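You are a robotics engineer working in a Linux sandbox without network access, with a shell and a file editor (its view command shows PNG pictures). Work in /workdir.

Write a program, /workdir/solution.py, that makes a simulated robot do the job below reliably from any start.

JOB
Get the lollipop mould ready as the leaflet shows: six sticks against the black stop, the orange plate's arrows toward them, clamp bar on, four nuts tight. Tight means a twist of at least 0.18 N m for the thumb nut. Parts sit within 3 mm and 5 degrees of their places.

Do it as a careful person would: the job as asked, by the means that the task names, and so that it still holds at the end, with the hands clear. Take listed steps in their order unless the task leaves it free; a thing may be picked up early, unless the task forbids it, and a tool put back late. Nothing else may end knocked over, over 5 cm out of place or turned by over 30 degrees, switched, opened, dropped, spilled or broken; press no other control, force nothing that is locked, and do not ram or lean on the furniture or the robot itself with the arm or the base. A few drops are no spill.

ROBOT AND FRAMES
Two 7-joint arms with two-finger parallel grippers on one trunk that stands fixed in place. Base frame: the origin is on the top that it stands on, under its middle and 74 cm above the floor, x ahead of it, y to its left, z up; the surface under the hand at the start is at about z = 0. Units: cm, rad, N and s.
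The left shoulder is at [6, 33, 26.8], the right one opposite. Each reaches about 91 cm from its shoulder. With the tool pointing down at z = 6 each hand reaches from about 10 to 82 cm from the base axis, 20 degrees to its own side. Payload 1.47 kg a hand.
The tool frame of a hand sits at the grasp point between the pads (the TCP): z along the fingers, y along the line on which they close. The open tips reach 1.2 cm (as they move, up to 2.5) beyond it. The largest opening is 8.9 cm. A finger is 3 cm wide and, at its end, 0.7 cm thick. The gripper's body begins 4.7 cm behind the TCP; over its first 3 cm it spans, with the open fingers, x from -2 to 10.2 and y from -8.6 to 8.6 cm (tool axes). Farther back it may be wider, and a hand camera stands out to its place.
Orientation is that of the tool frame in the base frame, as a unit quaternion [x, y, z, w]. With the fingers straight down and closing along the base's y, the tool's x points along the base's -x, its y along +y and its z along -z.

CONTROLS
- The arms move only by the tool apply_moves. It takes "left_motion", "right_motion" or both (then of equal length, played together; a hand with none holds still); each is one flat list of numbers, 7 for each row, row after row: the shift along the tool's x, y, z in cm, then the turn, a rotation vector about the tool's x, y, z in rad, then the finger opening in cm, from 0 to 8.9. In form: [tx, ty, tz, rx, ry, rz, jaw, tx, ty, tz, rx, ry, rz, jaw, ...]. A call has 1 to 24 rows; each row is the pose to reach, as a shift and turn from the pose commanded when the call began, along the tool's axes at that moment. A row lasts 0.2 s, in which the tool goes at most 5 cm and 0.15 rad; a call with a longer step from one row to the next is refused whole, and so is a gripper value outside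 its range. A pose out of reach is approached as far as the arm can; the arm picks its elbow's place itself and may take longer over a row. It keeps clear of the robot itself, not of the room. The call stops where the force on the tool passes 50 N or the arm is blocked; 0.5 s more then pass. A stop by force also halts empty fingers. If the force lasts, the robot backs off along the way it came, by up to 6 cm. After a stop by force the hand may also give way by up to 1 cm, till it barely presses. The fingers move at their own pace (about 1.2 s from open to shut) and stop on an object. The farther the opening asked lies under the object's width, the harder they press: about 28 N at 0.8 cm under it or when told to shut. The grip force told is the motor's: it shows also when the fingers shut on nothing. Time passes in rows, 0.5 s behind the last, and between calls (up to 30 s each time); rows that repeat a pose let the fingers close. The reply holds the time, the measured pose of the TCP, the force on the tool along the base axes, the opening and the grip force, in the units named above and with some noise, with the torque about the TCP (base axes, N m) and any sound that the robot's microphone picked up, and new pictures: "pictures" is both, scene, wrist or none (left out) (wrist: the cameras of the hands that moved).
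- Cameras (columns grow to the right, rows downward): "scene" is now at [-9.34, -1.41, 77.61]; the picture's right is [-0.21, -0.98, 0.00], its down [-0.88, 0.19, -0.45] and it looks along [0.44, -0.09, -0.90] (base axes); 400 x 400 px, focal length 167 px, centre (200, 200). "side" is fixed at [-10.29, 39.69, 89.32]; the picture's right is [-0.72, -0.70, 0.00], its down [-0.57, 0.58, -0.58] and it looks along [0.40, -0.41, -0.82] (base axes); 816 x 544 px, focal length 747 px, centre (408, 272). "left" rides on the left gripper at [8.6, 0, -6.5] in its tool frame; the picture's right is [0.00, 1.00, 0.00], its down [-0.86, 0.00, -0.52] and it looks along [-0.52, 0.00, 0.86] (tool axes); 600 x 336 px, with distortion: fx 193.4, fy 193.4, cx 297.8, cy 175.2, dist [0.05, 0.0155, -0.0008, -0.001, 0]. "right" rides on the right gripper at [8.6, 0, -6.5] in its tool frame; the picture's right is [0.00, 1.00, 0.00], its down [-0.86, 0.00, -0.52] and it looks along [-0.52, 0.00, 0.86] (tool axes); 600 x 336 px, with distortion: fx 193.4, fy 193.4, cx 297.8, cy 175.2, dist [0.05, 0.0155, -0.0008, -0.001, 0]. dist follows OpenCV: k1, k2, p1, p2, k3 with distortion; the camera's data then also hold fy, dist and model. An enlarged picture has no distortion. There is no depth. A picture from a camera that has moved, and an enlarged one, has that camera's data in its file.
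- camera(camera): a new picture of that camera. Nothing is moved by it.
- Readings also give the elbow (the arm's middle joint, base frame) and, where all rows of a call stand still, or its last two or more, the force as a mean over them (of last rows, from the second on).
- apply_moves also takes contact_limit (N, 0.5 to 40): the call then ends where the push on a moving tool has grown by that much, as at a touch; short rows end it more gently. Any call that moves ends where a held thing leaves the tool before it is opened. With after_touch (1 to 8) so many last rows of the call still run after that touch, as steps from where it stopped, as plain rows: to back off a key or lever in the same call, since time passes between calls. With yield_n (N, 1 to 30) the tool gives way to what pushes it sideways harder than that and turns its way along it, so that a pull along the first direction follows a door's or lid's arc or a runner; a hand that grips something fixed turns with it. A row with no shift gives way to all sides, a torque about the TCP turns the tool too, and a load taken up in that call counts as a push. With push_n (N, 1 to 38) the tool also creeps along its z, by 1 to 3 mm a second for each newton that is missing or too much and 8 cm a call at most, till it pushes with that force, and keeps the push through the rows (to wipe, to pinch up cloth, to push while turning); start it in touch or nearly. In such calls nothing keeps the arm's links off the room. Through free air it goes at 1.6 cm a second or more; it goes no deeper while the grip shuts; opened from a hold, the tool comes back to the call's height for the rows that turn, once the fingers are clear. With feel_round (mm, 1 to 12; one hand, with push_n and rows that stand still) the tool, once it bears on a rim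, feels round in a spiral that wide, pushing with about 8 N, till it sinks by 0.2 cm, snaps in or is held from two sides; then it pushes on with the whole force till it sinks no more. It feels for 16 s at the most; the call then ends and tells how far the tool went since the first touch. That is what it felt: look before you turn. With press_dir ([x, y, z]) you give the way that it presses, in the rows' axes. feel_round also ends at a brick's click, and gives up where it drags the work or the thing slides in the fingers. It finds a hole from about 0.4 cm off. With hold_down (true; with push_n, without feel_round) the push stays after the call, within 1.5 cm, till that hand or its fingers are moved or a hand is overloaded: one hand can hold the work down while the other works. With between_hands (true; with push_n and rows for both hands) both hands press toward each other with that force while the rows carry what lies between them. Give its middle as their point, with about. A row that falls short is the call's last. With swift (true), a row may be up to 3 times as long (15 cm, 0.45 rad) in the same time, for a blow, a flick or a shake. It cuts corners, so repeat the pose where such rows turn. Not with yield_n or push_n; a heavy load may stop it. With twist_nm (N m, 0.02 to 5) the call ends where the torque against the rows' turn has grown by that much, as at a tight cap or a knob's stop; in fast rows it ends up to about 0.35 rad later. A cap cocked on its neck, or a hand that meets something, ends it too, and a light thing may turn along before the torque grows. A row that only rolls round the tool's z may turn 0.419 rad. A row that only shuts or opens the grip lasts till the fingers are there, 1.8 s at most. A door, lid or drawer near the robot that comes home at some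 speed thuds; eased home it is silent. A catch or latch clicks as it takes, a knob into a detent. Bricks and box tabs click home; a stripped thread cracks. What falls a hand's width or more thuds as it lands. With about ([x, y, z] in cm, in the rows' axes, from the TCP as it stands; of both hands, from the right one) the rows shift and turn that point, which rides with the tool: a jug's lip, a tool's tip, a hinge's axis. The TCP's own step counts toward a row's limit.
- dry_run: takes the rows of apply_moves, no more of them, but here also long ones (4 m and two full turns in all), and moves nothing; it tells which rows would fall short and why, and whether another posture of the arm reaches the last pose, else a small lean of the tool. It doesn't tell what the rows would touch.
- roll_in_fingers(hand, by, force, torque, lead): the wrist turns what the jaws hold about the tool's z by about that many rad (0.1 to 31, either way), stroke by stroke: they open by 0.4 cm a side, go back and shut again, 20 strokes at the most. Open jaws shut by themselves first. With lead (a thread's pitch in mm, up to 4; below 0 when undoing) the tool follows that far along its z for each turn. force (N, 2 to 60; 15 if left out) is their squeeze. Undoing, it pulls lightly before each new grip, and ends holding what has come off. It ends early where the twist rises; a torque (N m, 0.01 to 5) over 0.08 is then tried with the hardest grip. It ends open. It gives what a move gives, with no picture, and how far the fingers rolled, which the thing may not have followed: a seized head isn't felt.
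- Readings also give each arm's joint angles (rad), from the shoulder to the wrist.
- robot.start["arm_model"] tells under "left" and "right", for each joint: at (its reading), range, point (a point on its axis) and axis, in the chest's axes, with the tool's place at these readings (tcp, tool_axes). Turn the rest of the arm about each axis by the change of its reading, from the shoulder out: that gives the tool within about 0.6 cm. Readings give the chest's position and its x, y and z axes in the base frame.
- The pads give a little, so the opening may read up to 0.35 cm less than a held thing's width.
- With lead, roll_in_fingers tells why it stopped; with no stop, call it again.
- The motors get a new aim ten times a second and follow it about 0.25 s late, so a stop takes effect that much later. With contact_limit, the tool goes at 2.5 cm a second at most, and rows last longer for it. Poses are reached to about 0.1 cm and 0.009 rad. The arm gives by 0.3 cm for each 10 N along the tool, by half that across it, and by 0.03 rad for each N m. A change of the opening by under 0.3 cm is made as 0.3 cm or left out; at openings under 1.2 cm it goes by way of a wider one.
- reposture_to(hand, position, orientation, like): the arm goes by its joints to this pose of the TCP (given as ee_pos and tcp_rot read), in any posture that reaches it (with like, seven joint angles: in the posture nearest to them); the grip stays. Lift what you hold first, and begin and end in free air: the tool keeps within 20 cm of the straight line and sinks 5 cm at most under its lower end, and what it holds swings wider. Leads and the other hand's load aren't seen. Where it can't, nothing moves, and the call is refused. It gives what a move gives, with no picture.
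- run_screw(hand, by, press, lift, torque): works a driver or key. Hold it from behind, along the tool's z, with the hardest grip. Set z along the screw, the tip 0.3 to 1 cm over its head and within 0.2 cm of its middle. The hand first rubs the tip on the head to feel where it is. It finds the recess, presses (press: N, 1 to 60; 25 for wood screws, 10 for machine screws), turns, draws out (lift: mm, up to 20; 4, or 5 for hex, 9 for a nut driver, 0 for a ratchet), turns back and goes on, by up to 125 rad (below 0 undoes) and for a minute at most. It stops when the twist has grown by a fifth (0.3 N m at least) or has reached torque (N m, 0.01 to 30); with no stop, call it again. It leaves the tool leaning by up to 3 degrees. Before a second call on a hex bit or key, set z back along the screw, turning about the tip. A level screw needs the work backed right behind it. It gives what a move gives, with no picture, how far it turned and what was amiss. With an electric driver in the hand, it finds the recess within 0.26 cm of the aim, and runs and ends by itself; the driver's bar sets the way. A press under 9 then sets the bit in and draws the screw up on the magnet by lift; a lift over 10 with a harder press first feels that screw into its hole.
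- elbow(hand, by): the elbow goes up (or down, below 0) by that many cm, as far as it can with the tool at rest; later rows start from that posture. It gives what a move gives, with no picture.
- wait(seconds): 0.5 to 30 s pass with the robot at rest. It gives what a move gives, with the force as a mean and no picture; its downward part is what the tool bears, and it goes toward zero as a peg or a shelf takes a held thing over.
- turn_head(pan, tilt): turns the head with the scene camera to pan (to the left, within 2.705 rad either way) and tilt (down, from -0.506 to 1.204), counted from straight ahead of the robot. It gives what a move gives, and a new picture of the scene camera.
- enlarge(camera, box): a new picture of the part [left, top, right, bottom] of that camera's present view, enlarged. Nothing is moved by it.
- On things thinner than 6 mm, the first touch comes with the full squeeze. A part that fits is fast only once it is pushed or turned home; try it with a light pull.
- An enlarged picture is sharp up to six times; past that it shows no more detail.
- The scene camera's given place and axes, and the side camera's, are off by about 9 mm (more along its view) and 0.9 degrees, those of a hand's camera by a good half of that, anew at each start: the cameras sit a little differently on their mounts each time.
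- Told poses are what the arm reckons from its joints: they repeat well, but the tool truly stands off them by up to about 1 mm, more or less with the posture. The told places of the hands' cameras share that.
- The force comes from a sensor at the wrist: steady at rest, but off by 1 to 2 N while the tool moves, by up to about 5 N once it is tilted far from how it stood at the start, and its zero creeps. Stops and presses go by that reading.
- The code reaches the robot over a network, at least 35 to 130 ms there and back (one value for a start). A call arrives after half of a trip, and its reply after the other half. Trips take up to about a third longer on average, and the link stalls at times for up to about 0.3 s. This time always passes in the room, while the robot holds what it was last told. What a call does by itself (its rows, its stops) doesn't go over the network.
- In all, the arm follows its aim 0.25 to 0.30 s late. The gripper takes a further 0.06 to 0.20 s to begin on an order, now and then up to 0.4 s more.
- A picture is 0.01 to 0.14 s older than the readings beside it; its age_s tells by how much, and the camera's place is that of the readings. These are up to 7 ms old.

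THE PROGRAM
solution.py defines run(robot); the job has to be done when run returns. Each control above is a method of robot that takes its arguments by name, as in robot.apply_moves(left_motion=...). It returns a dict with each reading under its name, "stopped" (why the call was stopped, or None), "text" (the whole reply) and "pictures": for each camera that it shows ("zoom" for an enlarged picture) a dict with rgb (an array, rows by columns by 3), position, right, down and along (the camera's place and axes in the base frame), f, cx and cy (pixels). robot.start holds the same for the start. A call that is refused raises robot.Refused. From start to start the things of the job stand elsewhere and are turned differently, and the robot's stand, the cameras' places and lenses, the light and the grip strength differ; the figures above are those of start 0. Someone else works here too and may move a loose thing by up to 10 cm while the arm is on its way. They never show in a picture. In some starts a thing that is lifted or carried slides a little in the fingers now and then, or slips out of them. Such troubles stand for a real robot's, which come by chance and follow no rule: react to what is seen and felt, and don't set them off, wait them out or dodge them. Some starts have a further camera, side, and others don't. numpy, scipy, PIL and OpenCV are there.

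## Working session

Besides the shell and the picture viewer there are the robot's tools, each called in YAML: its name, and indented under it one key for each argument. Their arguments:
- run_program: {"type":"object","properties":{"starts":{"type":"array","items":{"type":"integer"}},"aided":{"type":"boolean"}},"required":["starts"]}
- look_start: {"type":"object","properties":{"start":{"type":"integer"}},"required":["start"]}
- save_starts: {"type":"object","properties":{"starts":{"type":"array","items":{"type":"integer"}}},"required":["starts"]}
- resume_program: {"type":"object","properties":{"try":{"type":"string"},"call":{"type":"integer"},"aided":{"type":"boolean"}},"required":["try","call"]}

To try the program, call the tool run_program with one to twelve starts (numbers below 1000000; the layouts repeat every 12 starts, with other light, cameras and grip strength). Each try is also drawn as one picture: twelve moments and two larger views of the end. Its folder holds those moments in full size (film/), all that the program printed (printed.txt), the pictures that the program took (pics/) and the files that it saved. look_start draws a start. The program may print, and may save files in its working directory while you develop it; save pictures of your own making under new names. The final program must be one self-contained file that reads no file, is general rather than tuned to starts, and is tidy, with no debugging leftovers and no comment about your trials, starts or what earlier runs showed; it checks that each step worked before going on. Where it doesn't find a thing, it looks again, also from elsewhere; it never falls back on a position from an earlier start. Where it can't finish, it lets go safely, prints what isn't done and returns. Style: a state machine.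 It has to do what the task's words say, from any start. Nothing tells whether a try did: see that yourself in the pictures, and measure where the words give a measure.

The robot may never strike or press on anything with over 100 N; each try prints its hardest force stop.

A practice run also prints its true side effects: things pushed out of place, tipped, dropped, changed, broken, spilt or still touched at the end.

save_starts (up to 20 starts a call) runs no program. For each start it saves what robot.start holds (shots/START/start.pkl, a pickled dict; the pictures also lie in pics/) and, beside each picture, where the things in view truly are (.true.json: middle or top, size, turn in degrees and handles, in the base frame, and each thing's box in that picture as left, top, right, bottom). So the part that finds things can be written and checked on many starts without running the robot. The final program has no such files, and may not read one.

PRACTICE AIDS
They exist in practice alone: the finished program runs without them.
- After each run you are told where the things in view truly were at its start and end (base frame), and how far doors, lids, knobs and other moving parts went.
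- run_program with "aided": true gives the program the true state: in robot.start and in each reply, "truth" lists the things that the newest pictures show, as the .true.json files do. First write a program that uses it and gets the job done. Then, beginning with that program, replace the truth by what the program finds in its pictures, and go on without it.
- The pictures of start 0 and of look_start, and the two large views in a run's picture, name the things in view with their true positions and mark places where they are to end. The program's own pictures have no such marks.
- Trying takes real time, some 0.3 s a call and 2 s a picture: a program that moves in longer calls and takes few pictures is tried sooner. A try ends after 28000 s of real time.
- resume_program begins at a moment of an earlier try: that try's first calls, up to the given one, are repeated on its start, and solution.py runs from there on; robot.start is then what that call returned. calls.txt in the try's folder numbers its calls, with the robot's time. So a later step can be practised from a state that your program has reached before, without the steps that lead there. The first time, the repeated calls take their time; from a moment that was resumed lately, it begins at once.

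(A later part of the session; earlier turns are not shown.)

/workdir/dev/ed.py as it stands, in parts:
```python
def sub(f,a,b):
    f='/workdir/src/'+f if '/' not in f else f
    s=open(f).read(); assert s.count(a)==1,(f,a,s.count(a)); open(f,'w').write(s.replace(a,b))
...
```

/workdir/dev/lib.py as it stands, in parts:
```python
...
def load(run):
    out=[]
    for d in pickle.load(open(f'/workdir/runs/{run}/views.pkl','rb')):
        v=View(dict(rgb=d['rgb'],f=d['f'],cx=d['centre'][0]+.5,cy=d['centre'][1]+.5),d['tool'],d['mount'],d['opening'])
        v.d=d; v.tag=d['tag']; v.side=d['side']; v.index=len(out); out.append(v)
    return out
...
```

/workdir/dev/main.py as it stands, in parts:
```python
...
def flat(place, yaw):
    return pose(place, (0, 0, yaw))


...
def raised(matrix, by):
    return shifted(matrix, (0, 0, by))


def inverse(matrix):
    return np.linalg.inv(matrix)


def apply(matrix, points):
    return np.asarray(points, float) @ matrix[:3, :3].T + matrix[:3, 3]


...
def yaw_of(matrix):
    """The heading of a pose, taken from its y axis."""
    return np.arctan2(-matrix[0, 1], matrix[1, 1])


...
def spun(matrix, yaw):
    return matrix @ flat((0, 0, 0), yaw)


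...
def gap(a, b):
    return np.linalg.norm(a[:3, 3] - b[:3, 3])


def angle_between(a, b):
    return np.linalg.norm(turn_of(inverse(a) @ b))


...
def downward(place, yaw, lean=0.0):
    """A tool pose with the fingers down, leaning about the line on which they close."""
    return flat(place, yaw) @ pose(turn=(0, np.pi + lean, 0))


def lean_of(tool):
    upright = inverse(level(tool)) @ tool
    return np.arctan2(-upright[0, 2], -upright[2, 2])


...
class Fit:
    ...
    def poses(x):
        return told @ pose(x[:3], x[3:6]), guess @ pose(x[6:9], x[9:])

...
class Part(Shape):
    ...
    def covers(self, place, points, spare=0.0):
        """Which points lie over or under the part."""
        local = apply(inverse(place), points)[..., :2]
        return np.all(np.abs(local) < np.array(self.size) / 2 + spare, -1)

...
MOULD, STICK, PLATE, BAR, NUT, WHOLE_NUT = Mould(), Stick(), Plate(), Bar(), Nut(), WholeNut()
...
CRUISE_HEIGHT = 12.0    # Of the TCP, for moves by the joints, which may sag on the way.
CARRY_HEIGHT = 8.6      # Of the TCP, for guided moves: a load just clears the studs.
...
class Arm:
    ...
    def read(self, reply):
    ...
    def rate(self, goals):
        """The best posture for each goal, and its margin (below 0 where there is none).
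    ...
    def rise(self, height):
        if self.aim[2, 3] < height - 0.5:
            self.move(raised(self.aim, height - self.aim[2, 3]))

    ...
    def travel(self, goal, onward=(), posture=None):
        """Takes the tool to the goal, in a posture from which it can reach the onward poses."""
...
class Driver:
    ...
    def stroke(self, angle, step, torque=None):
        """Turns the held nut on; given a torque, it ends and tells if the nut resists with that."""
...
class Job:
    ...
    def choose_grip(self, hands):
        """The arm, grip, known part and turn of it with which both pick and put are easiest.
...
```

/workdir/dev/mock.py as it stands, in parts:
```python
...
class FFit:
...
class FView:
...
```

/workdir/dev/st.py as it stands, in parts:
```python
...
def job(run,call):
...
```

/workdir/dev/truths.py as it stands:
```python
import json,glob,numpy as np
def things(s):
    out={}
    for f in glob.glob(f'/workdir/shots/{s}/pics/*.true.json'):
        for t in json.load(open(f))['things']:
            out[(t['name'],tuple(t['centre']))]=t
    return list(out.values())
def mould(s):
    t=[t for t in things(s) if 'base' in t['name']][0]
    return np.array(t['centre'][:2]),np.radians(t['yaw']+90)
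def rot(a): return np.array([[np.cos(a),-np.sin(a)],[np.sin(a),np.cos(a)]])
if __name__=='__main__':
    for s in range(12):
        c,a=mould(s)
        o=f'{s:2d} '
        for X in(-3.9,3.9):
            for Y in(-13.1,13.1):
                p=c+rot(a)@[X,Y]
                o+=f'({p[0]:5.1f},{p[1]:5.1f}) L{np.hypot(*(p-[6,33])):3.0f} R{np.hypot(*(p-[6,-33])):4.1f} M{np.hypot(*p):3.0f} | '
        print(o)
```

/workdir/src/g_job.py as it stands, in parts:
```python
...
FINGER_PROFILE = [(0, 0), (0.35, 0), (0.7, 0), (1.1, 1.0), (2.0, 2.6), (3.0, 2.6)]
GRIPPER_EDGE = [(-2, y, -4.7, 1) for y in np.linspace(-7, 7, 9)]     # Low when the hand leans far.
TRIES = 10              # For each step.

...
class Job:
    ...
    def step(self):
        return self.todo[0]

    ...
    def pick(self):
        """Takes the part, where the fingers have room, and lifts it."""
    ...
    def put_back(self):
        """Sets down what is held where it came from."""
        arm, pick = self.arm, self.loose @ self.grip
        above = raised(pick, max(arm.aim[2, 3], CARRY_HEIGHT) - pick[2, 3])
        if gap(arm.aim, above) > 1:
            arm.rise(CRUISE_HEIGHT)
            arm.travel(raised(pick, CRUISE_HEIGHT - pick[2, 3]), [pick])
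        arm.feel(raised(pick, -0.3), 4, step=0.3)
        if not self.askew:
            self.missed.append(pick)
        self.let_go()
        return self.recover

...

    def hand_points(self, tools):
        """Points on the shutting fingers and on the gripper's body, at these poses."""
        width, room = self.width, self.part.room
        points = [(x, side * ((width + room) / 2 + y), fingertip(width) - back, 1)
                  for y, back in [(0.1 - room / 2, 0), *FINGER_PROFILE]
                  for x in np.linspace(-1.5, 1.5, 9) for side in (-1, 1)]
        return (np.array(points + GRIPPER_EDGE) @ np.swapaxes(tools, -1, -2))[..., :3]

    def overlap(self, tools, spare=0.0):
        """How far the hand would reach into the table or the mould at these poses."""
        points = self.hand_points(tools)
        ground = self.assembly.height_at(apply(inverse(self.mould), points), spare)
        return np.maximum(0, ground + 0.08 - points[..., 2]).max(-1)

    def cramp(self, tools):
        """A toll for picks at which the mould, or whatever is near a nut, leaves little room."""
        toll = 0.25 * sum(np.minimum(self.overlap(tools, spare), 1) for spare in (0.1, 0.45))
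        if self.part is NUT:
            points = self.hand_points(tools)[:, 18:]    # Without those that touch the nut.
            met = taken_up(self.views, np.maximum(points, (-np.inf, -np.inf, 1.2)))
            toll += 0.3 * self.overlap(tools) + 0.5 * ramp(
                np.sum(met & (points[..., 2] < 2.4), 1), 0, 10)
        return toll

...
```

```bash
cd /workdir; sed -n '421,$p' src/g_job.py
```

```text
        A part that lies on the mould goes first, and one that was missed before goes last.
        """
        part, options = self.part, []
        ways = list(product(range(len(self.known)), part.turns))
        places = np.array([spun(self.known[index], turn) for index, turn in ways])
        order = -2.0 * MOULD.covers(self.mould, places[:, :3, 3], 0.5)
        for missed in self.missed:
            order += 0.3 * (np.linalg.norm((places - missed)[:, :2, 3], axis=1) < 1.5)
        for arm, grip in product(hands, part.grips()):
            lean = abs(lean_of(grip))
            strain = lean * (0.3 + 0.04 * abs(grip[1, 3])) + 2 * max(0, lean - 0.5)
            costs = order + strain + 0.25 * (arm is not hands[0])
            if options and max(option[0] for option in options) > 0.33 - costs.min():
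                continue
            put = arm.rate([spun(self.seat, turn) @ grip for turn in part.turns])[1].max()
            q, picks = arm.rate(places @ grip)
            scores = np.minimum(picks, min(put, 0.4)) + 0.02 * picks - 0.015 * np.abs(q[:, 6])
            scores -= costs + self.hindrance(places @ grip)
            options += [(score, arm, grip, *way) for score, pick, way in zip(scores, picks, ways)
                        if min(pick, put) > 0.05]
        if not options:
            raise Trouble("no hand can take it to its place")
        return max(options, key=lambda option: option[0])[1:]

    def choose_roll(self):
        """Level axes at the nut, a grip in them, its width, and where to take those axes."""
        ground, tilt, axis = self.open_ground(), tilt_of(self.loose), self.loose[:3, 2]
        axes = flat(self.loose[:3, 3], np.arctan2(axis[0], -axis[1]))
        goals = [tipped(raised(ground, height), rest - tilt) for rest, height in WHOLE_NUT.rests]
        turns = NUT.turns[::2] if np.sin(tilt) < 0.25 else [0]
        options = [self.best_roll([spun(axes, turn) for turn in turns], NUT.size[0], goals, 0)]
        if abs(np.cos(tilt)) < 0.25:    # On its rim it can also be taken by its faces.
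            options.append(self.best_roll([axes @ flat((0, 0.25, 0), np.pi / 2)], NUT.top,
                                          [spun(raised(ground, axes[2, 3]), np.pi / 2)], 1))
        score, *choice = max(options, key=lambda option: option[0])
        if score < -5:
            raise Trouble(f"the {self.arm.side} hand cannot get it to open ground")
        return choice

    def best_roll(self, frames, width, goals, quarters):
        """Rates the grips in these frames; each goal leaves one more quarter turn to be made."""
        def merits(tools):
            margins = self.arm.rate(tools)[1]
            possible = (margins > 0.05) & (tools[:, 2, 2] < -np.cos(WHOLE_NUT.stroke[0] + 0.05))
            return np.where(possible, np.minimum(margins, 0.4), -9) - self.hindrance(tools)

        self.width = width
        ways = list(product((0, 0.3, 0.7, *WHOLE_NUT.stroke), (0, 0.6, -0.6, 1.15, -1.15), (1, -1)))
        grips = np.array([WHOLE_NUT.grip(*way) for way in ways])
        picks = np.array([merits(frame @ grips) for frame in frames])
        puts = np.array([merits(goal @ grips) - 0.4 * left
                         for left, goal in enumerate(goals, quarters)])
        scores = picks.max(0) + puts.max(0) - np.abs(ways) @ (0.1, 0.05, 0)
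        way = np.argmax(scores)
        return (scores[way], frames[picks[:, way].argmax()], grips[way], width,
                goals[puts[:, way].argmax()])

    def open_ground(self):
        """A pose on bare table, near the nut, at which the hand has room to roll it over."""
        places = np.array(list(product(range(12, 41, 3), range(-48, 49, 3), [1.2])))
        round_about = np.vstack([circle((0, 0, 0), radius, 16)[:, :3] for radius in (1, 3, 5)])
        distances = np.linalg.norm(places - self.loose[:3, 3], axis=1)
        costs = 0.004 * distances + taken_up(self.views, places[:, None] + round_about).sum(1) / 6
        best = np.repeat(np.argsort(costs)[:60], 8)
        spots = np.array([flat(place, turn * np.pi / 4) for turn, place in enumerate(places[best])])
        ends = [spots @ WHOLE_NUT.grip(lean, 1.15) for lean in WHOLE_NUT.stroke]
        scores = np.min([self.arm.rate(tools)[1] - self.overlap(tools, 3) for tools in ends], 0)
        return raised(spots[np.argmax(np.minimum(scores, 0.6) - costs[best])], -1.2)

    def choose_sweep(self):
        """The arm, and its stretch of yaws, with which this nut is turned down soonest."""
        self.arm.other.mould = self.mould
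        options = [(arm, *sweep) for arm in (self.arm, self.arm.other)
                   for sweep in Driver.sweeps(arm, self.seat[:3, 3])]
        if not options:
            raise Trouble("no hand has room to turn it")
        return min(options, key=lambda option: 2.6 / option[2] + (option[0] is not self.arm))

    def room_round(self, mould):
        """How much more room the studs leave than the hands need."""
        studs = apply(mould, np.c_[STUDS, np.zeros(4)])[:, :2]
        return min(np.linalg.norm(studs - place[:2], axis=1).min() - room for place, room in (
            (self.left.chain.shoulder, BASE_ROOM), (self.right.chain.shoulder, BASE_ROOM),
            (np.zeros(2), MAST_ROOM)))

    def roomier_place(self):
        """The nearest place on bare table, within 4 cm of its home, with room round the studs."""
        middle, things = self.mould[:3, 3], np.zeros((0, 3))
        self.hover()
        for jaw in (2, WIDE_OPEN):      # The fingers hide different things.
            self.arm.fingers(jaw)
            view = self.arm.look(MOULD.corners(self.mould, 8))
            rgb, _, points = view.plan(middle[:2] - 24, middle[:2] + 24, 0, 4)
            taken = (colours(rgb)["any"] > 0.5) & view.shows(points, [MOULD.hull(self.mould, 1)])
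            things = np.r_[things, points[cv2.erode(taken.astype(np.uint8), np.ones((3, 3))) > 0]]
        moves = [(x, y, turn) for x in np.arange(-4, 4.1, 0.5) for y in np.arange(-4, 4.1, 0.5)
                 for turn in np.arange(-0.24, 0.25, 0.06) if np.hypot(x, y) <= 4]
        places = [spun(shifted(self.home, (x, y, 0)), turn) for x, y, turn in moves]
        merits = [min(self.room_round(place), 1.5) - 0.1 * np.linalg.norm([x, y, 10 * turn])
                  - 0.6 * MOULD.covers(place, things, 3).any()
                  for place, (x, y, turn) in zip(places, moves)]
        return next((places[index] for index in np.argsort(merits)[::-1]
                     if not MOULD.covers(places[index], things, 1.1).any()), self.mould)

    # Eyes

    def hover(self):
        """Takes the camera high over the mould."""
        arm, middle, yaw = self.arm, self.mould[:3, 3], yaw_of(self.mould)
        arm.travel(arm.first_good([arm.camera_at(middle, 30, yaw + turn, 0.4)
                                   for turn in (0, 0.5, -0.5, 1, -1)]))

    def overviews(self, first):
        """Pairs of wide pictures: of the mould if something has gone wrong, then of the table."""
        arm = self.arm
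        if self.step.failures and self.mould is not None:
            self.hover()
            yield arm.look_twice()
        for x, y, yaw in STATIONS[first:] + STATIONS[:first]:
            views = []
            for back in (0, 6):
                arm.travel(arm.first_good([downward((x - back + out, arm.sign * (y - back), 27),
                                                    arm.sign * (yaw + turn), 0.4)
                                           for out in (0, 5) for turn in (0, 0.5, -0.5)]))
                views.append(arm.look())
            yield views

    def survey(self, part, wanted):
        """Looks over the table, from one place after another, till enough loose parts are found."""
        found, self.views = [], []
        if not self.holding:
            self.arm.fingers(WIDE_OPEN)
        for views in self.overviews(1 if isinstance(part, Strip) else 0):
            self.views += views
            for fit in sightings(views, part):
                if (part is MOULD or not self.is_on_already(fit.place)) and all(
                        np.hypot(*(fit.place - other)[:2, 3]) > 1.5 for other in found):
                    found.append(PLATE.by_arrows(fit.place, views) if part is PLATE else fit.place)
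            if len(found) >= wanted:
                break
        return found

    def is_on_already(self, place):
        """Whether this is where an earlier step has put a part of the kind that is needed now."""
        return any(np.hypot(*(place - self.mould @ step.seat)[:2, 3]) < 1.5
                   for step in self.done if step.part is self.part)

    def find_mould(self):
        mould, self.arm.mould = self.survey(MOULD, 1), None
        if not mould:
            raise Trouble("the mould is not in sight")
        self.mould = self.arm.mould = flat((*mould[0][:2, 3], 0), yaw_of(mould[0]))

    def calibrate(self):
        """Finds where the camera really sits on the hand, from several views of the mould."""
        arm, fits = self.arm, []
        arm.fingers(WIDE_OPEN)
        for y, yaw, lean, distance in CALIBRATION_VIEWS:
            arm.travel(arm.first_good([
                arm.camera_at(apply(self.mould, (0, arm.sign * y + aside, 2)), distance + more,
                              yaw_of(self.mould) + arm.sign * (yaw + turn), lean)
                for more in (0, 4) for aside in (0, -5, 5) for turn in (0, 0.3, -0.3)]))
            view = arm.look(MOULD.corners(self.mould, 1.5))
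            fit = Fit(self.assembly, self.mould, (1.6, 1.6, 1.3, 0.015, 0.015, 0.05), [view])
            if fit.support > 0.6:
                fits.append(fit)
                arm.mount, self.mould, error = true_mount(fits, arm.told_mount)
        if len(fits) < 3 or error > 0.0015:
            arm.mount = arm.told_mount
            self.find_mould()
            raise Trouble("the views of the mould do not agree")
        arm.calibrated = True

    def track_mould(self):
        """Measures the mould anew from where the hand is; looks for it if it is not there."""
        arm = self.arm
        hidden = [self.part.hull(arm.tool @ inverse(self.grip))] if self.holding else []
        fit = best_fit(self.assembly, level(self.mould), (0.3, 0.3, 0.15, 0.002, 0.002, 0.015),
                       (1.8, 1.8, 0.2, 0.002, 0.002, 0.1),
                       [arm.look(MOULD.corners(self.mould, 1))], hidden)
        if fit.support < 0.5:
            self.find_mould()
            raise Trouble("the mould was not where it had been")
        self.mould = arm.mould = fit.place

    def measure_grip(self):
        """Measures how the part lies in the fingers."""
        arm, part = self.arm, self.part
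        arm.settle()
        guess = arm.tool @ inverse(self.grip)
        views = [arm.look([point for point in part.corners(guess, 1.5 if part is STICK else 0.5)
                           if apply(inverse(arm.tool), point)[0] > -7])]
        fit = best_fit(part, guess, *part.in_hand, views)
        self.check_hold()
        slip = np.abs(part.corners(fit.place) - part.corners(guess)).max()
        if (fit.support < 0.55 or slip > 0.8) and self.step.failures < TRIES / 2:
            self.askew = True
            raise Trouble("it has moved in the fingers")
        if fit.support > 0.5:
            self.grip = inverse(fit.place) @ arm.tool

    def check_place(self):
        """Makes sure that the part sits where it belongs, and returns its pose."""
        part, seat = self.part, self.seat
        views = self.arm.look_twice(part.corners(seat, 1.5))
        fit = best_fit(part, seat, part.spread(0.4, 0.3), part.spread(1.2, 1.5, 0.15), views,
                       self.assembly.solid(self.mould), floor=min(seat[2, 3], NUT_SEAT))
        if fit.support < part.least_support:
            raise Trouble("it is not to be seen in its place")
        if not self.is_seated(fit.place):
            self.track_mould()      # It may have moved along with the part.
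        if not self.is_seated(fit.place):
            self.astray = [fit.place]
            raise Trouble("it does not sit right")
        return fit.place

    def is_seated(self, place):
        """A part that is down on its studs is in place even if it has dragged the mould a bit."""
        part = self.part
        ends = [(0, side * part.size[1] / 2, part.top) for side in (-1, 1)]
        miss = apply(place, ends) - apply(self.seat, ends)
        aside, above = (0.2, 0.4) if part is STICK else (0.7, 0.3)
        return np.abs(miss[:, :2]).max() < aside and miss[:, 2].max() < above


def run(robot):
    Job(robot).run()
```

```bash
cd /workdir; cp -r src src_v6; cat dev/ed.py; cat dev/mk.sh; cat dev/mock.py; cat dev/st.py; cat dev/hooks.py; cat dev/t_dev.py
```

```text
def sub(f,a,b):
    f='/workdir/src/'+f if '/' not in f else f
    s=open(f).read(); assert s.count(a)==1,(f,a,s.count(a)); open(f,'w').write(s.replace(a,b))
def between(f,a,b,new):
    f='/workdir/src/'+f if '/' not in f else f
    s=open(f).read(); assert s.count(a)==1,(f,a,s.count(a)); i=s.index(a); j=s.index(b,i+1) if b else len(s); open(f,'w').write(s[:i]+new+s[j:])
#!/bin/bash
cd /workdir; cat src/[a-z]_*.py > dev/main.py
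if [ -n "$1" ]; then cat dev/main.py dev/hooks.py dev/$1.py > solution.py; else cp dev/main.py solution.py; fi
python3 -m py_compile solution.py; wc -l dev/main.py; date
import lib,sys
from lib import *
from truths import things
class Refused(Exception): pass
class Mock:
    Refused=Refused
    def __init__(s,n):
        s.start=pickle.load(open(f'/workdir/shots/{n}/start.pkl','rb')); s.t=0; s.log=[]
        s.ch={h:Chain(s.start['arm_model'][h],np.array(s.start['chest position'])) for h in('left','right')}
        s.q={h:np.array(s.start[h+'_joint angles']) for h in s.ch}; s.w={h:8.9 for h in s.ch}; s.tz=0; s.turn=0; s.n={'r':0,'a':0,'short':0}
    def T(s,h): return s.ch[h].forward(s.q[h][None])[2][0]
    def rep(s,stopped=None):
        r={'stopped':stopped,'text':''}
        for h in s.ch:
            T=s.T(h); r.update({h+'_ee_pos':T[:3,3],h+'_tcp_rot':Rotation.from_matrix(T[:3,:3]).as_quat(),h+'_joint angles':s.q[h],h+'_grip_width':s.w[h],h+'_contact_force':[0,0,0],h+'_wrist_torque':[0,0,s.tz]})
        return r
    def play(s,kw,check):
        h='left' if 'left_motion' in kw else 'right'; rows=np.reshape(kw[h+'_motion'],(-1,7)); T=s.T(h); q=s.q[h]; A=pose(kw.get('about',(0,0,0))); last=T; ok=True
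        assert len(rows)<=24,len(rows)
        for r in rows:
            G=T@A@pose(r[:3],r[3:6])@inverse(A)
            if check: assert gap(G,last)<5.001 and angle_between(G,last)<(0.419 if abs(r[3])+abs(r[4])<1e-9 else 0.1501),(gap(G,last),angle_between(G,last))
            last=G; q,re=s.ch[h].solve(G[None],q[None],8); q=q[0]; ok&=bool(re[0]) and s.ch[h].slack(q[None])[0]>0
        return h,q,ok,rows
    def wait(s,seconds): s.t+=seconds; return s.rep()
    def dry_run(s,**kw):
        ok=s.play(kw,False)[2]; s.n['short']+=not ok
        return {'text':'ok' if ok else 'short'}
    def apply_moves(s,**kw):
        h,q,ok,rows=s.play(kw,True); s.q[h]=q; s.t+=0.6+0.2*len(rows); s.n['a']+=1
        j=rows[-1,6]; w=s.job.part.size[0] if s.job.todo else 0; s.w[h]=max(j,w) if j<w else j
        if j>2.6: s.tz=0
        if 'twist_nm' in kw:
            s.turn+=np.linalg.norm(rows[-1,3:6])
            if s.turn>40 or kw['twist_nm']>0.15: s.turn=0; return s.rep('torque')
        return s.rep()
    def reposture_to(s,hand,position,like,orientation):
        q=np.array(like); s.t+=0.6+np.abs(q-s.q[hand]).max()/0.75; s.q[hand]=q; s.n['r']+=1; return s.rep()
class FFit:
    def __init__(s,shape,guess,*a,**k): s.place=guess; s.support=1
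lib.Fit=FFit
class FView:
    def plan(s,*a): return np.full((8,8,3),(75,100,83),np.uint8),None,np.zeros((8,8,3))+99
    def shows(s,p,b): return np.zeros((8,8),bool)
Arm.look=lambda s,p=None:FView()
Plate.by_arrows=lambda s,p,v:p
def go(n):
    T=things(n%12); r=Mock(n); J=Job(r); r.job=J
    def sight(views,part):
        nm={MOULD:'mould base',STICK:'lollipop stick',PLATE:'top plate',BAR:'clamp bar',NUT:'thumb nut'}[part]
        return [FFit(None,spun(tpose(t,part.rest_height),np.pi/2*(part is STICK))) for t in T if nm in t['name']]
    lib.sightings=sight; lib.true_mount=lambda f,t:(t,J.mould,0)
    o=[]
    cg=J.choose_grip; cs=J.choose_sweep
    def g(h): x=cg(h); o.append(f"{J.step.name[0]}{x[0].side[0].upper()}{lean_of(x[1]):.1f}".replace('-0.0','').replace('0.0','')); return x
    def w(): x=cs(); o.append(f"[{x[0].side[0].upper()}{x[2]:.1f}]"); return x
    rp=J.roomier_place
    def rr(): x=rp(); o.append(f"room {J.room_round(J.mould):.1f}->{J.room_round(x):.1f} {(x-J.mould)[:2,3].round(1)} {yaw_of(x)-yaw_of(J.mould):.2f}"); return x
    J.roomier_place=rr
    J.choose_grip=g; J.choose_sweep=w
    t0=time.time(); J.run(); print(n,f'sim {r.t:.0f} cpu {time.time()-t0:.0f}',r.n,' '.join(o))
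for n in map(int,sys.argv[1:]): go(n)
from lib import *
import lib
def job(run,call):
    d=pickle.load(open(f'/workdir/runs/{run}/state_{call}.pkl','rb'))
    st=pickle.load(open('/workdir/shots/0/start.pkl','rb')); st.update(d['start'])
    class R: start=st
    J=Job(R)
    for k,v in d['job'].items(): setattr(J,k,v)
    for a in(J.left,J.right):
        for k,v in d['arms'][a.side].items(): setattr(a,k,v)
    J.arm=getattr(J,d['arm']); J.done,J.todo=J.todo[:-d['todo']],J.todo[-d['todo']:]
    J.width=J.part.size[0]; J.assembly=Shape([d['assembly'][0]],*d['assembly'][1:])
    return J


# ======== development hooks ========
import pickle, time, os, traceback
np.set_printoptions(precision=2, suppress=True, linewidth=200)
VIEWS=[]; NOW={'t':0,'truth':None,'tag':''}
def note(*a): print('   #',*a,file=NOW['spy'].f,flush=True)
def ps(T): return f"{np.round(T[:3,3],2).tolist()} y{np.degrees(yaw_of(T)):.1f} p{T[2,1]:.3f} r{T[2,0]:.3f}"
class Spy:
    def __init__(s,r): s.r=r; s.start=r.start; s.Refused=r.Refused; s.f=open('trace.txt','w'); s.n=0; NOW['truth']=r.start.get('truth'); NOW['spy']=s
    def __getattr__(s,k):
        def call(**kw):
            t=time.time()
            try: rep=getattr(s.r,k)(**kw)
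            except s.r.Refused as e:
                print('REFUSED',k,str(e)[:200],file=s.f,flush=True); raise
            s.n+=1
            if 'time' in rep: NOW['t']=rep['time']
            if rep.get('truth'): NOW['truth']=rep['truth']
            h=kw.get('hand') or ('left' if 'left_motion' in kw else 'right' if 'right_motion' in kw else None)
            o=f"{s.n} {NOW['t']:.1f} {k[:5]} "
            if k=='dry_run': o+=rep['text'].replace('\n',' ')[:200]
            elif h:
                T=pose(rep[h+'_ee_pos'],Rotation.from_quat(rep[h+'_tcp_rot']).as_rotvec())
                o+=f"{h[0].upper()}{len(kw.get(h+'_motion',[]))//7} {rep[h+'_ee_pos']} y{np.degrees(yaw_of(T)):.1f} l{lean_of(T):.2f} w{rep[h+'_grip_width']} g{rep[h+'_grip_force']} F{rep[h+'_contact_force']} T{rep[h+'_wrist_torque']} q{np.round(rep[h+'_joint angles'],1).tolist()} ".replace(', ',',')+rep['text'].split('head pan')[-1].partition('\n')[2].replace('\n',' ')[:200]
            elif k=='wait': return rep
            elif k=='enlarge': o+=f"{kw['box']} view{len(VIEWS)}"
            print(o,file=s.f,flush=True)
            return rep
        return call
_look=Arm.look
def look(self,*a,**k):
    v=_look(self,*a,**k)
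    VIEWS.append(dict(tag=NOW['tag'],side=self.side,t=NOW['t'],truth=NOW['truth'],rgb=v.rgb,f=v.focal,centre=v.centre,tool=v.tool.copy(),mount=v.mount.copy(),told=self.told_mount,opening=v.opening,fits=[])); v.index=len(VIEWS)-1
    return v
Arm.look=look
_fit=Fit.__init__
def fit_init(self,shape,guess,spread,views,hidden_by=()):
    _fit(self,shape,guess,spread,views,hidden_by)
    name=getattr(shape,'name','assembly')
    if NOW['tag'].endswith('calibrate'): note('fit',name,[v.index for v in views],f'sup {self.support:.2f}',ps(self.place))
    for v in views: VIEWS[v.index]['fits'].append(dict(name=name,guess=guess,place=self.place,spread=spread,support=self.support,hidden=list(hidden_by),shape=(shape.edges,shape.rods,shape.boxes) if name=='assembly' else None,views=[w.index for w in views]))
Fit.__init__=fit_init
_best=best_fit
def best_fit(shape,guess,usual,unusual,views,*a,**k):
    f=_best(shape,guess,usual,unusual,views,*a,**k); d=inverse(guess)@f.place
    views[0].best=f; VIEWS[views[0].index].setdefault('best',[]).append(dict(name=getattr(shape,'name','assembly'),guess=guess,place=f.place,support=f.support))
    if not NOW['tag'].endswith('survey'): note('fit',getattr(shape,'name','assembly'),[v.index for v in views],f'sup {f.support:.2f}',ps(f.place),'d',np.round(np.r_[10*d[:3,3],1e3*turn_of(d)],1).tolist())
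    return f
_loc=WholeNut.locate
def locate(self,m,views):
    f=_loc(self,m,views); note('lies',[v.index for v in views],f'sup {f.support:.2f}',f.place[:3,3].round(2),'tilt',round(np.degrees(tilt_of(f.place))),'true',[(t['centre'],t['tilt']) for t in NOW['truth'] or [] if 'thumb nut' in t['name'] and np.linalg.norm(t['centre']-f.place[:3,3])<2]); return f
WholeNut.locate=locate
def dump(): pickle.dump(VIEWS,open('views.pkl','wb'))
def truth_near(frame,place,part):
    key={STICK:'lollipop stick',PLATE:'top plate',BAR:'clamp bar',NUT:'thumb nut'}[part]
    T=[t for t in NOW['truth'] or [] if key in t['name']]
    if not T: return None
    t=min(T,key=lambda t:np.linalg.norm(t['centre']-place[:3,3]))
    return apply(inverse(frame),np.array(t['centre'])-(0,0,part.middle)).round(2).tolist(),t['yaw']
def save(J,name):
    d=dict(state=name,arm=J.arm.side,todo=len(J.todo),job={k:getattr(J,k) for k in 'mould known loose grip holding home slides on_stud askew missed'.split()},
      assembly=(J.assembly.edges,J.assembly.rods,J.assembly.boxes),start={k:J.robot.start[k] for k in('arm_model','chest position')},
      arms={a.side:{k:(getattr(a,k) if k!='lens' else a.lens) for k in 'jaw resting mould load lens told_mount mount calibrated'.split()} for a in(J.left,J.right)})
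    pickle.dump(d,open(f"state_{NOW['spy'].n}.pkl",'wb'))
def restore(robot,path):
    d=pickle.load(open(path,'rb')); st=dict(robot.start); st.update(d['start']); st['pictures']={s:d['arms'][s]['lens'] for s in d['arms']}
    spy=Spy(robot); spy.start=st; spy.n=int(path.split('_')[-1][:-4])
    if 'left_ee_pos' not in st: st.update({k:v for k,v in robot.wait(seconds=0.5).items() if k!='pictures'}); spy.n+=1
    J=Job(spy)
    for k,v in d['job'].items(): setattr(J,k,v)
    for a in(J.left,J.right):
        for k,v in d['arms'][a.side].items(): setattr(a,k,v)
    J.arm=getattr(J,d['arm']); J.done,J.todo=J.todo[:-d['todo']],J.todo[-d['todo']:]
    J.width=J.part.size[0]; J.assembly=Shape([d['assembly'][0]],*d['assembly'][1:]); J.prepare=getattr(J,d['state'])
    return J
RESUME=None
def _wrap(name):
    f=getattr(Job,name)
    def g(self,*a,**k):
        NOW['tag']=(self.step.name if self.todo else '')+':'+name
        if name!='make_room': print('==',NOW['tag'],f"t={NOW['t']:.0f} call={NOW['spy'].n}",file=NOW['spy'].f,flush=True)
        if name in('find','screw','carry','make_room'): save(self,name)
        try: r=f(self,*a,**k)
        except Trouble as e: note('TROUBLE',name,e); raise
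        if name=='roomier_place': note('room',ps(self.mould),self.room_round(self.mould),'->',ps(r),self.room_round(r))
        if name=='survey': note('found',[ps(p) for p in r])
        if name=='calibrate': d=inverse(self.arm.told_mount)@self.arm.mount; note('mount',d[:3,3],turn_of(d)*1e3,ps(self.mould))
        if name=='measure_grip': note('part in tool',ps(inverse(self.grip)),'true',truth_near(self.arm.tool,self.arm.tool@inverse(self.grip),self.part))
        if name=='track_mould' and self.holding: note('grip',inverse(self.grip)[:3,3].round(2).tolist(),'true',truth_near(self.arm.tool,self.arm.tool@inverse(self.grip),self.part))
        if name=='approach': note('true',truth_near(self.loose,self.loose,self.part))
        if name=='check_place': note('true',truth_near(self.seat,self.seat,self.part))
        if name=='choose_roll': note('roll',ps(r[0]),'lean',round(lean_of(r[1]),2),'w',r[2],'to',ps(r[3]@r[1]),'lean',round(lean_of(r[3]@r[1]),2))
        if name=='roll_over': note('rolled',[(t['centre'],t['tilt']) for t in NOW['truth'] or [] if 'thumb nut' in t['name']])
        if name=='choose_sweep': note('sweep',r[0].side,np.round(r[1:3],2))
        if name=='next_step' and STOP_AFTER and self.done[-1].name==STOP_AFTER: return None
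        return r
    g.__name__=name
    setattr(Job,name,g)
STOP_AFTER=None
for _n in 'prepare find approach roll_over choose_roll pick carry lay lower make_room check_place roomier_place inspect screw next_step recover put_back give_up finish survey calibrate track_mould measure_grip choose_sweep'.split(): _wrap(_n)
def run(robot):
    t0=time.time()
    try: (restore(robot,RESUME) if RESUME else Job(Spy(robot))).run()
    except Exception: traceback.print_exc()
    finally: dump()
    print(f"sim {NOW['t']:.0f}s real {time.time()-t0:.0f}s")
```

```bash
cd /workdir/dev; cat > e10.py <<'EOF'
from ed import *
g='g_job.py'
sub(g,"GRIPPER_EDGE = [(-2, y, -4.7, 1) for y in np.linspace(-7, 7, 9)]     # Low when the hand leans far.\n","")
sub(g,'''    def hand_points(self, tools):
        """Points on the shutting fingers and on the gripper's body, at these poses."""''','''    def finger_points(self, tools):
        """Points on the shutting fingers, at these poses."""''')
sub(g,"np.array(points + GRIPPER_EDGE)","np.array(points)")
sub(g,'''        """How far the hand would reach into the table or the mould at these poses."""
        points = self.hand_points(tools)''','''        """How far the fingers would reach into the table or the mould at these poses."""
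        points = self.finger_points(tools)''')
sub(g,"points = self.hand_points(tools)[:, 18:]    # Without those that touch the nut.","points = self.finger_points(tools)[:, 18:]      # Without those that touch the nut.")
sub(g,'''    def cramp(self, tools):''','''    def lies_over_mould(self, tools):
        """At which of these poses the hand leans so far that its body could touch the mould."""
        body = tools[:, None, :3, 3] - np.array([[3], [10], [17]]) * tools[:, None, :3, 2]
        return (tools[:, 2, 2] > -0.7) & MOULD.covers(self.mould, body, 6).any(1)

    def cramp(self, tools):''')
sub(g,'''            possible = (margins > 0.05) & (tools[:, 2, 2] < -np.cos(WHOLE_NUT.stroke[0] + 0.05))
''','''            possible = (margins > 0.05) & (tools[:, 2, 2] < -np.cos(WHOLE_NUT.stroke[0] + 0.05))
            possible &= ~self.lies_over_mould(tools)
''')
sub(g,'''        scores = np.min([self.arm.rate(tools)[1] - self.overlap(tools, 3) for tools in ends], 0)
''','''        scores = np.min([self.arm.rate(tools)[1] - self.overlap(tools, 3)
                         - self.lies_over_mould(tools) for tools in ends], 0)
''')
sub(g,'''        above = raised(pick, max(arm.aim[2, 3], CARRY_HEIGHT) - pick[2, 3])
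        if gap(arm.aim, above) > 1:
            arm.rise(CRUISE_HEIGHT)
            arm.travel(raised(pick, CRUISE_HEIGHT - pick[2, 3]), [pick])
''','''        if np.hypot(*(arm.aim - pick)[:2, 3]) > 1 or angle_between(arm.aim, pick) > 0.1:
            height = CRUISE_HEIGHT if isinstance(self.part, Strip) else CARRY_HEIGHT
            arm.rise(height)
            arm.travel(raised(pick, height - pick[2, 3]), [pick])
''')
EOF
python3 e10.py; cd ..; dev/mk.sh t_dev; cat dev/lib.py | head -40; cd dev; cat > z1.py <<'EOF'
from st import *
import pickle
# grip choice of run 025 start 94
J=job('025_start94',766)
V=pickle.load(open('/workdir/runs/025_start94/views.pkl','rb'))
print(len(V),[ (i,v['tag'],round(v['t'])) for i,v in enumerate(V) if 'nut' in v['tag'] and 'survey' in v['tag']])
print(J.step.name,[k[:3,3].round(1) for k in J.known], J.mould[:3,3])
EOF
python3 z1.py
```

```text
1848 dev/main.py
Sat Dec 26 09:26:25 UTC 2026
import sys,pickle,glob,time,os
sys.path[:0]=['/workdir/dev']
exec(''.join(open(f).read() for f in sorted(glob.glob('/workdir/src/[a-z]_*.py'))))
from mont import mont
np.set_printoptions(precision=3,suppress=True,linewidth=200)
def load(run):
    out=[]
    for d in pickle.load(open(f'/workdir/runs/{run}/views.pkl','rb')):
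        v=View(dict(rgb=d['rgb'],f=d['f'],cx=d['centre'][0]+.5,cy=d['centre'][1]+.5),d['tool'],d['mount'],d['opening'])
        v.d=d; v.tag=d['tag']; v.side=d['side']; v.index=len(out); out.append(v)
    return out
def tpose(t,z=0): return flat(t['centre'][:2]+[z],np.radians(t['yaw']+90))
def draw(v,items,scale=1.0,hidden=()):
    im=cv2.resize(v.rgb,None,fx=scale,fy=scale,interpolation=cv2.INTER_CUBIC)
    for sh,pl in items:
        rows=sh.outline(apply(inverse(pl),v.camera[:3,3]));P=apply(pl,rows[:,:3]);P=P[v.shows(P,sh.solid(pl)+list(hidden))]
        for u in v.project(P): cv2.circle(im,tuple(np.round(((u+0.5)*scale-0.5)*8).astype(int).tolist()),6,(255,0,0),-1,cv2.LINE_AA,3)
    return im
277 [(75, 'nut 1:survey', 443), (76, 'nut 1:survey', 445), (77, 'nut 1:survey', 450), (78, 'nut 1:survey', 452), (95, 'nut 3:survey', 748), (96, 'nut 3:survey', 750), (97, 'nut 3:survey', 754), (98, 'nut 3:survey', 757), (99, 'nut 3:survey', 761), (100, 'nut 3:survey', 764), (103, 'nut 3:survey', 792), (104, 'nut 3:survey', 795), (105, 'nut 3:survey', 798), (106, 'nut 3:survey', 801), (107, 'nut 3:survey', 805), (108, 'nut 3:survey', 808), (109, 'nut 3:survey', 825), (110, 'nut 3:survey', 828), (111, 'nut 3:survey', 831), (112, 'nut 3:survey', 834), (113, 'nut 3:survey', 838), (114, 'nut 3:survey', 841), (115, 'nut 3:survey', 845), (116, 'nut 3:survey', 847), (117, 'nut 3:survey', 852), (118, 'nut 3:survey', 856), (119, 'nut 3:survey', 864), (120, 'nut 3:survey', 866), (121, 'nut 3:survey', 876), (122, 'nut 3:survey', 878), (125, 'nut 3:survey', 903), (126, 'nut 3:survey', 905), (127, 'nut 3:survey', 909), (128, 'nut 3:survey', 911), (129, 'nut 3:survey', 916), (130, 'nut 3:survey', 919), (131, 'nut 3:survey', 923), (132, 'nut 3:survey', 926), (133, 'nut 3:survey', 931), (134, 'nut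 3:survey', 933), (135, 'nut 3:survey', 941), (136, 'nut 3:survey', 944), (137, 'nut 3:survey', 953), (138, 'nut 3:survey', 956), (149, 'nut 4:survey', 1117), (150, 'nut 4:survey', 1119), (151, 'nut 4:survey', 1123), (152, 'nut 4:survey', 1126), (153, 'nut 4:survey', 1129), (154, 'nut 4:survey', 1132), (157, 'nut 4:survey', 1156), (158, 'nut 4:survey', 1158), (159, 'nut 4:survey', 1162), (160, 'nut 4:survey', 1164), (161, 'nut 4:survey', 1168), (162, 'nut 4:survey', 1170), (165, 'nut 4:survey', 1200), (166, 'nut 4:survey', 1202), (167, 'nut 4:survey', 1206), (168, 'nut 4:survey', 1208), (169, 'nut 4:survey', 1212), (170, 'nut 4:survey', 1215), (171, 'nut 4:survey', 1218), (172, 'nut 4:survey', 1220), (173, 'nut 4:survey', 1225), (174, 'nut 4:survey', 1227), (175, 'nut 4:survey', 1235), (176, 'nut 4:survey', 1237), (177, 'nut 4:survey', 1247), (178, 'nut 4:survey', 1249), (181, 'nut 4:survey', 1279), (182, 'nut 4:survey', 1281), (183, 'nut 4:survey', 1285), (184, 'nut 4:survey', 1287), (185, 'nut 4:survey', 1291), (186, 'nut 4:survey', 1294), (187, 'nut 4:survey', 1298), (188, 'nut 4:survey', 1300), (189, 'nut 4:survey', 1306), (190, 'nut 4:survey', 1308), (191, 'nut 4:survey', 1316), (192, 'nut 4:survey', 1318), (193, 'nut 4:survey', 1328), (194, 'nut 4:survey', 1330), (197, 'nut 4:survey', 1354), (198, 'nut 4:survey', 1357), (199, 'nut 4:survey', 1360), (200, 'nut 4:survey', 1363), (201, 'nut 4:survey', 1367), (202, 'nut 4:survey', 1370), (203, 'nut 4:survey', 1374), (204, 'nut 4:survey', 1377), (205, 'nut 4:survey', 1381), (206, 'nut 4:survey', 1384), (207, 'nut 4:survey', 1391), (208, 'nut 4:survey', 1394), (209, 'nut 4:survey', 1403), (210, 'nut 4:survey', 1406), (213, 'nut 4:survey', 1429), (214, 'nut 4:survey', 1432), (215, 'nut 4:survey', 1436), (216, 'nut 4:survey',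 1439), (217, 'nut 4:survey', 1443), (218, 'nut 4:survey', 1446), (219, 'nut 4:survey', 1450), (220, 'nut 4:survey', 1453), (221, 'nut 4:survey', 1458), (222, 'nut 4:survey', 1461), (223, 'nut 4:survey', 1469), (224, 'nut 4:survey', 1471), (225, 'nut 4:survey', 1480), (226, 'nut 4:survey', 1483), (229, 'nut 4:survey', 1512), (230, 'nut 4:survey', 1515), (231, 'nut 4:survey', 1519), (232, 'nut 4:survey', 1522), (233, 'nut 4:survey', 1526), (234, 'nut 4:survey', 1528), (235, 'nut 4:survey', 1532), (236, 'nut 4:survey', 1535), (237, 'nut 4:survey', 1540), (238, 'nut 4:survey', 1542), (239, 'nut 4:survey', 1550), (240, 'nut 4:survey', 1552), (241, 'nut 4:survey', 1562), (242, 'nut 4:survey', 1564), (245, 'nut 4:survey', 1595), (246, 'nut 4:survey', 1597), (247, 'nut 4:survey', 1601), (248, 'nut 4:survey', 1603), (249, 'nut 4:survey', 1607), (250, 'nut 4:survey', 1609), (251, 'nut 4:survey', 1613), (252, 'nut 4:survey', 1616), (253, 'nut 4:survey', 1620), (254, 'nut 4:survey', 1623), (255, 'nut 4:survey', 1631), (256, 'nut 4:survey', 1633), (257, 'nut 4:survey', 1643), (258, 'nut 4:survey', 1645), (261, 'nut 4:survey', 1675), (262, 'nut 4:survey', 1677), (263, 'nut 4:survey', 1681), (264, 'nut 4:survey', 1683), (265, 'nut 4:survey', 1687), (266, 'nut 4:survey', 1689), (267, 'nut 4:survey', 1693), (268, 'nut 4:survey', 1695), (269, 'nut 4:survey', 1700), (270, 'nut 4:survey', 1702), (271, 'nut 4:survey', 1710), (272, 'nut 4:survey', 1712), (273, 'nut 4:survey', 1722), (274, 'nut 4:survey', 1724)]
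nut 4 [array([31.7, 25.3, -0. ])] [20.796 14.863 -0.011]
```

```bash
cd /workdir/dev; cat > z1.py <<'EOF'
from st import *
import pickle
J=job('025_start94',766)
V=load('025_start94')
print(J.step.name,[k[:3,3].round(1) for k in J.known], J.mould[:3,3], np.degrees(yaw_of(J.mould)))
J.views=V[149:155]
J.arm.tool=J.arm.aim=downward((30,20,12),0)
arm,grip,i,turn=J.choose_grip([J.left,J.right])
pick=spun(J.known[i],turn)@grip
print(arm.side,'lean',lean_of(grip),'yaw',np.degrees(yaw_of(pick)),'cramp',J.cramp(pick[None]),'overlap',J.overlap(pick))
print(apply(inverse(J.mould),J.known[0][:3,3]))
EOF
python3 z1.py
python3 - <<'EOF'
import re
s=open('/workdir/dev/mock.py').read()
s=s.replace("Arm.look=lambda s,p=None:FView()","Arm.look=lambda s,p=None:FView()\nlib.taken_up=lambda v,p:np.zeros(p.shape[:-1],bool)\nWholeNut.locate=lambda s,m,v:FFit(None,flat(m,0))")
open('/workdir/dev/mock.py','w').write(s)
EOF
(time python3 mock.py 0 10 2>&1 | tail -8) 2>&1
```

```text
nut 4 [array([31.7, 25.3, -0. ])] [20.796 14.863 -0.011] -13.197821350539058
right lean 0.4999999999999999 yaw 180.0 cramp [0.] overlap 0.0
[ 8.28  12.657 -0.001]
The mould is ready.
0 sim 791 cpu 9 {'r': 37, 'a': 391, 'short': 0} sL sL sL sL sL sL oR cR0.5 nL [L4.9] nL [L3.0] nL [L4.9] nL-0.3 [L4.9]
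The mould is ready.
10 sim 846 cpu 16 {'r': 38, 'a': 408, 'short': 2} room -1.4->1.6 [ 1.5 -0.5] -0.12 sL sL sL sL sL0.3 sL0.3 oR0.3 cR0.5 nL-0.3 [L4.9] nL-0.3 [L4.9] nL-0.5 [L4.9] nL0.3 nL-0.3 [R3.8]

real	0m25.455s
user	0m25.397s
sys	0m0.097s
```

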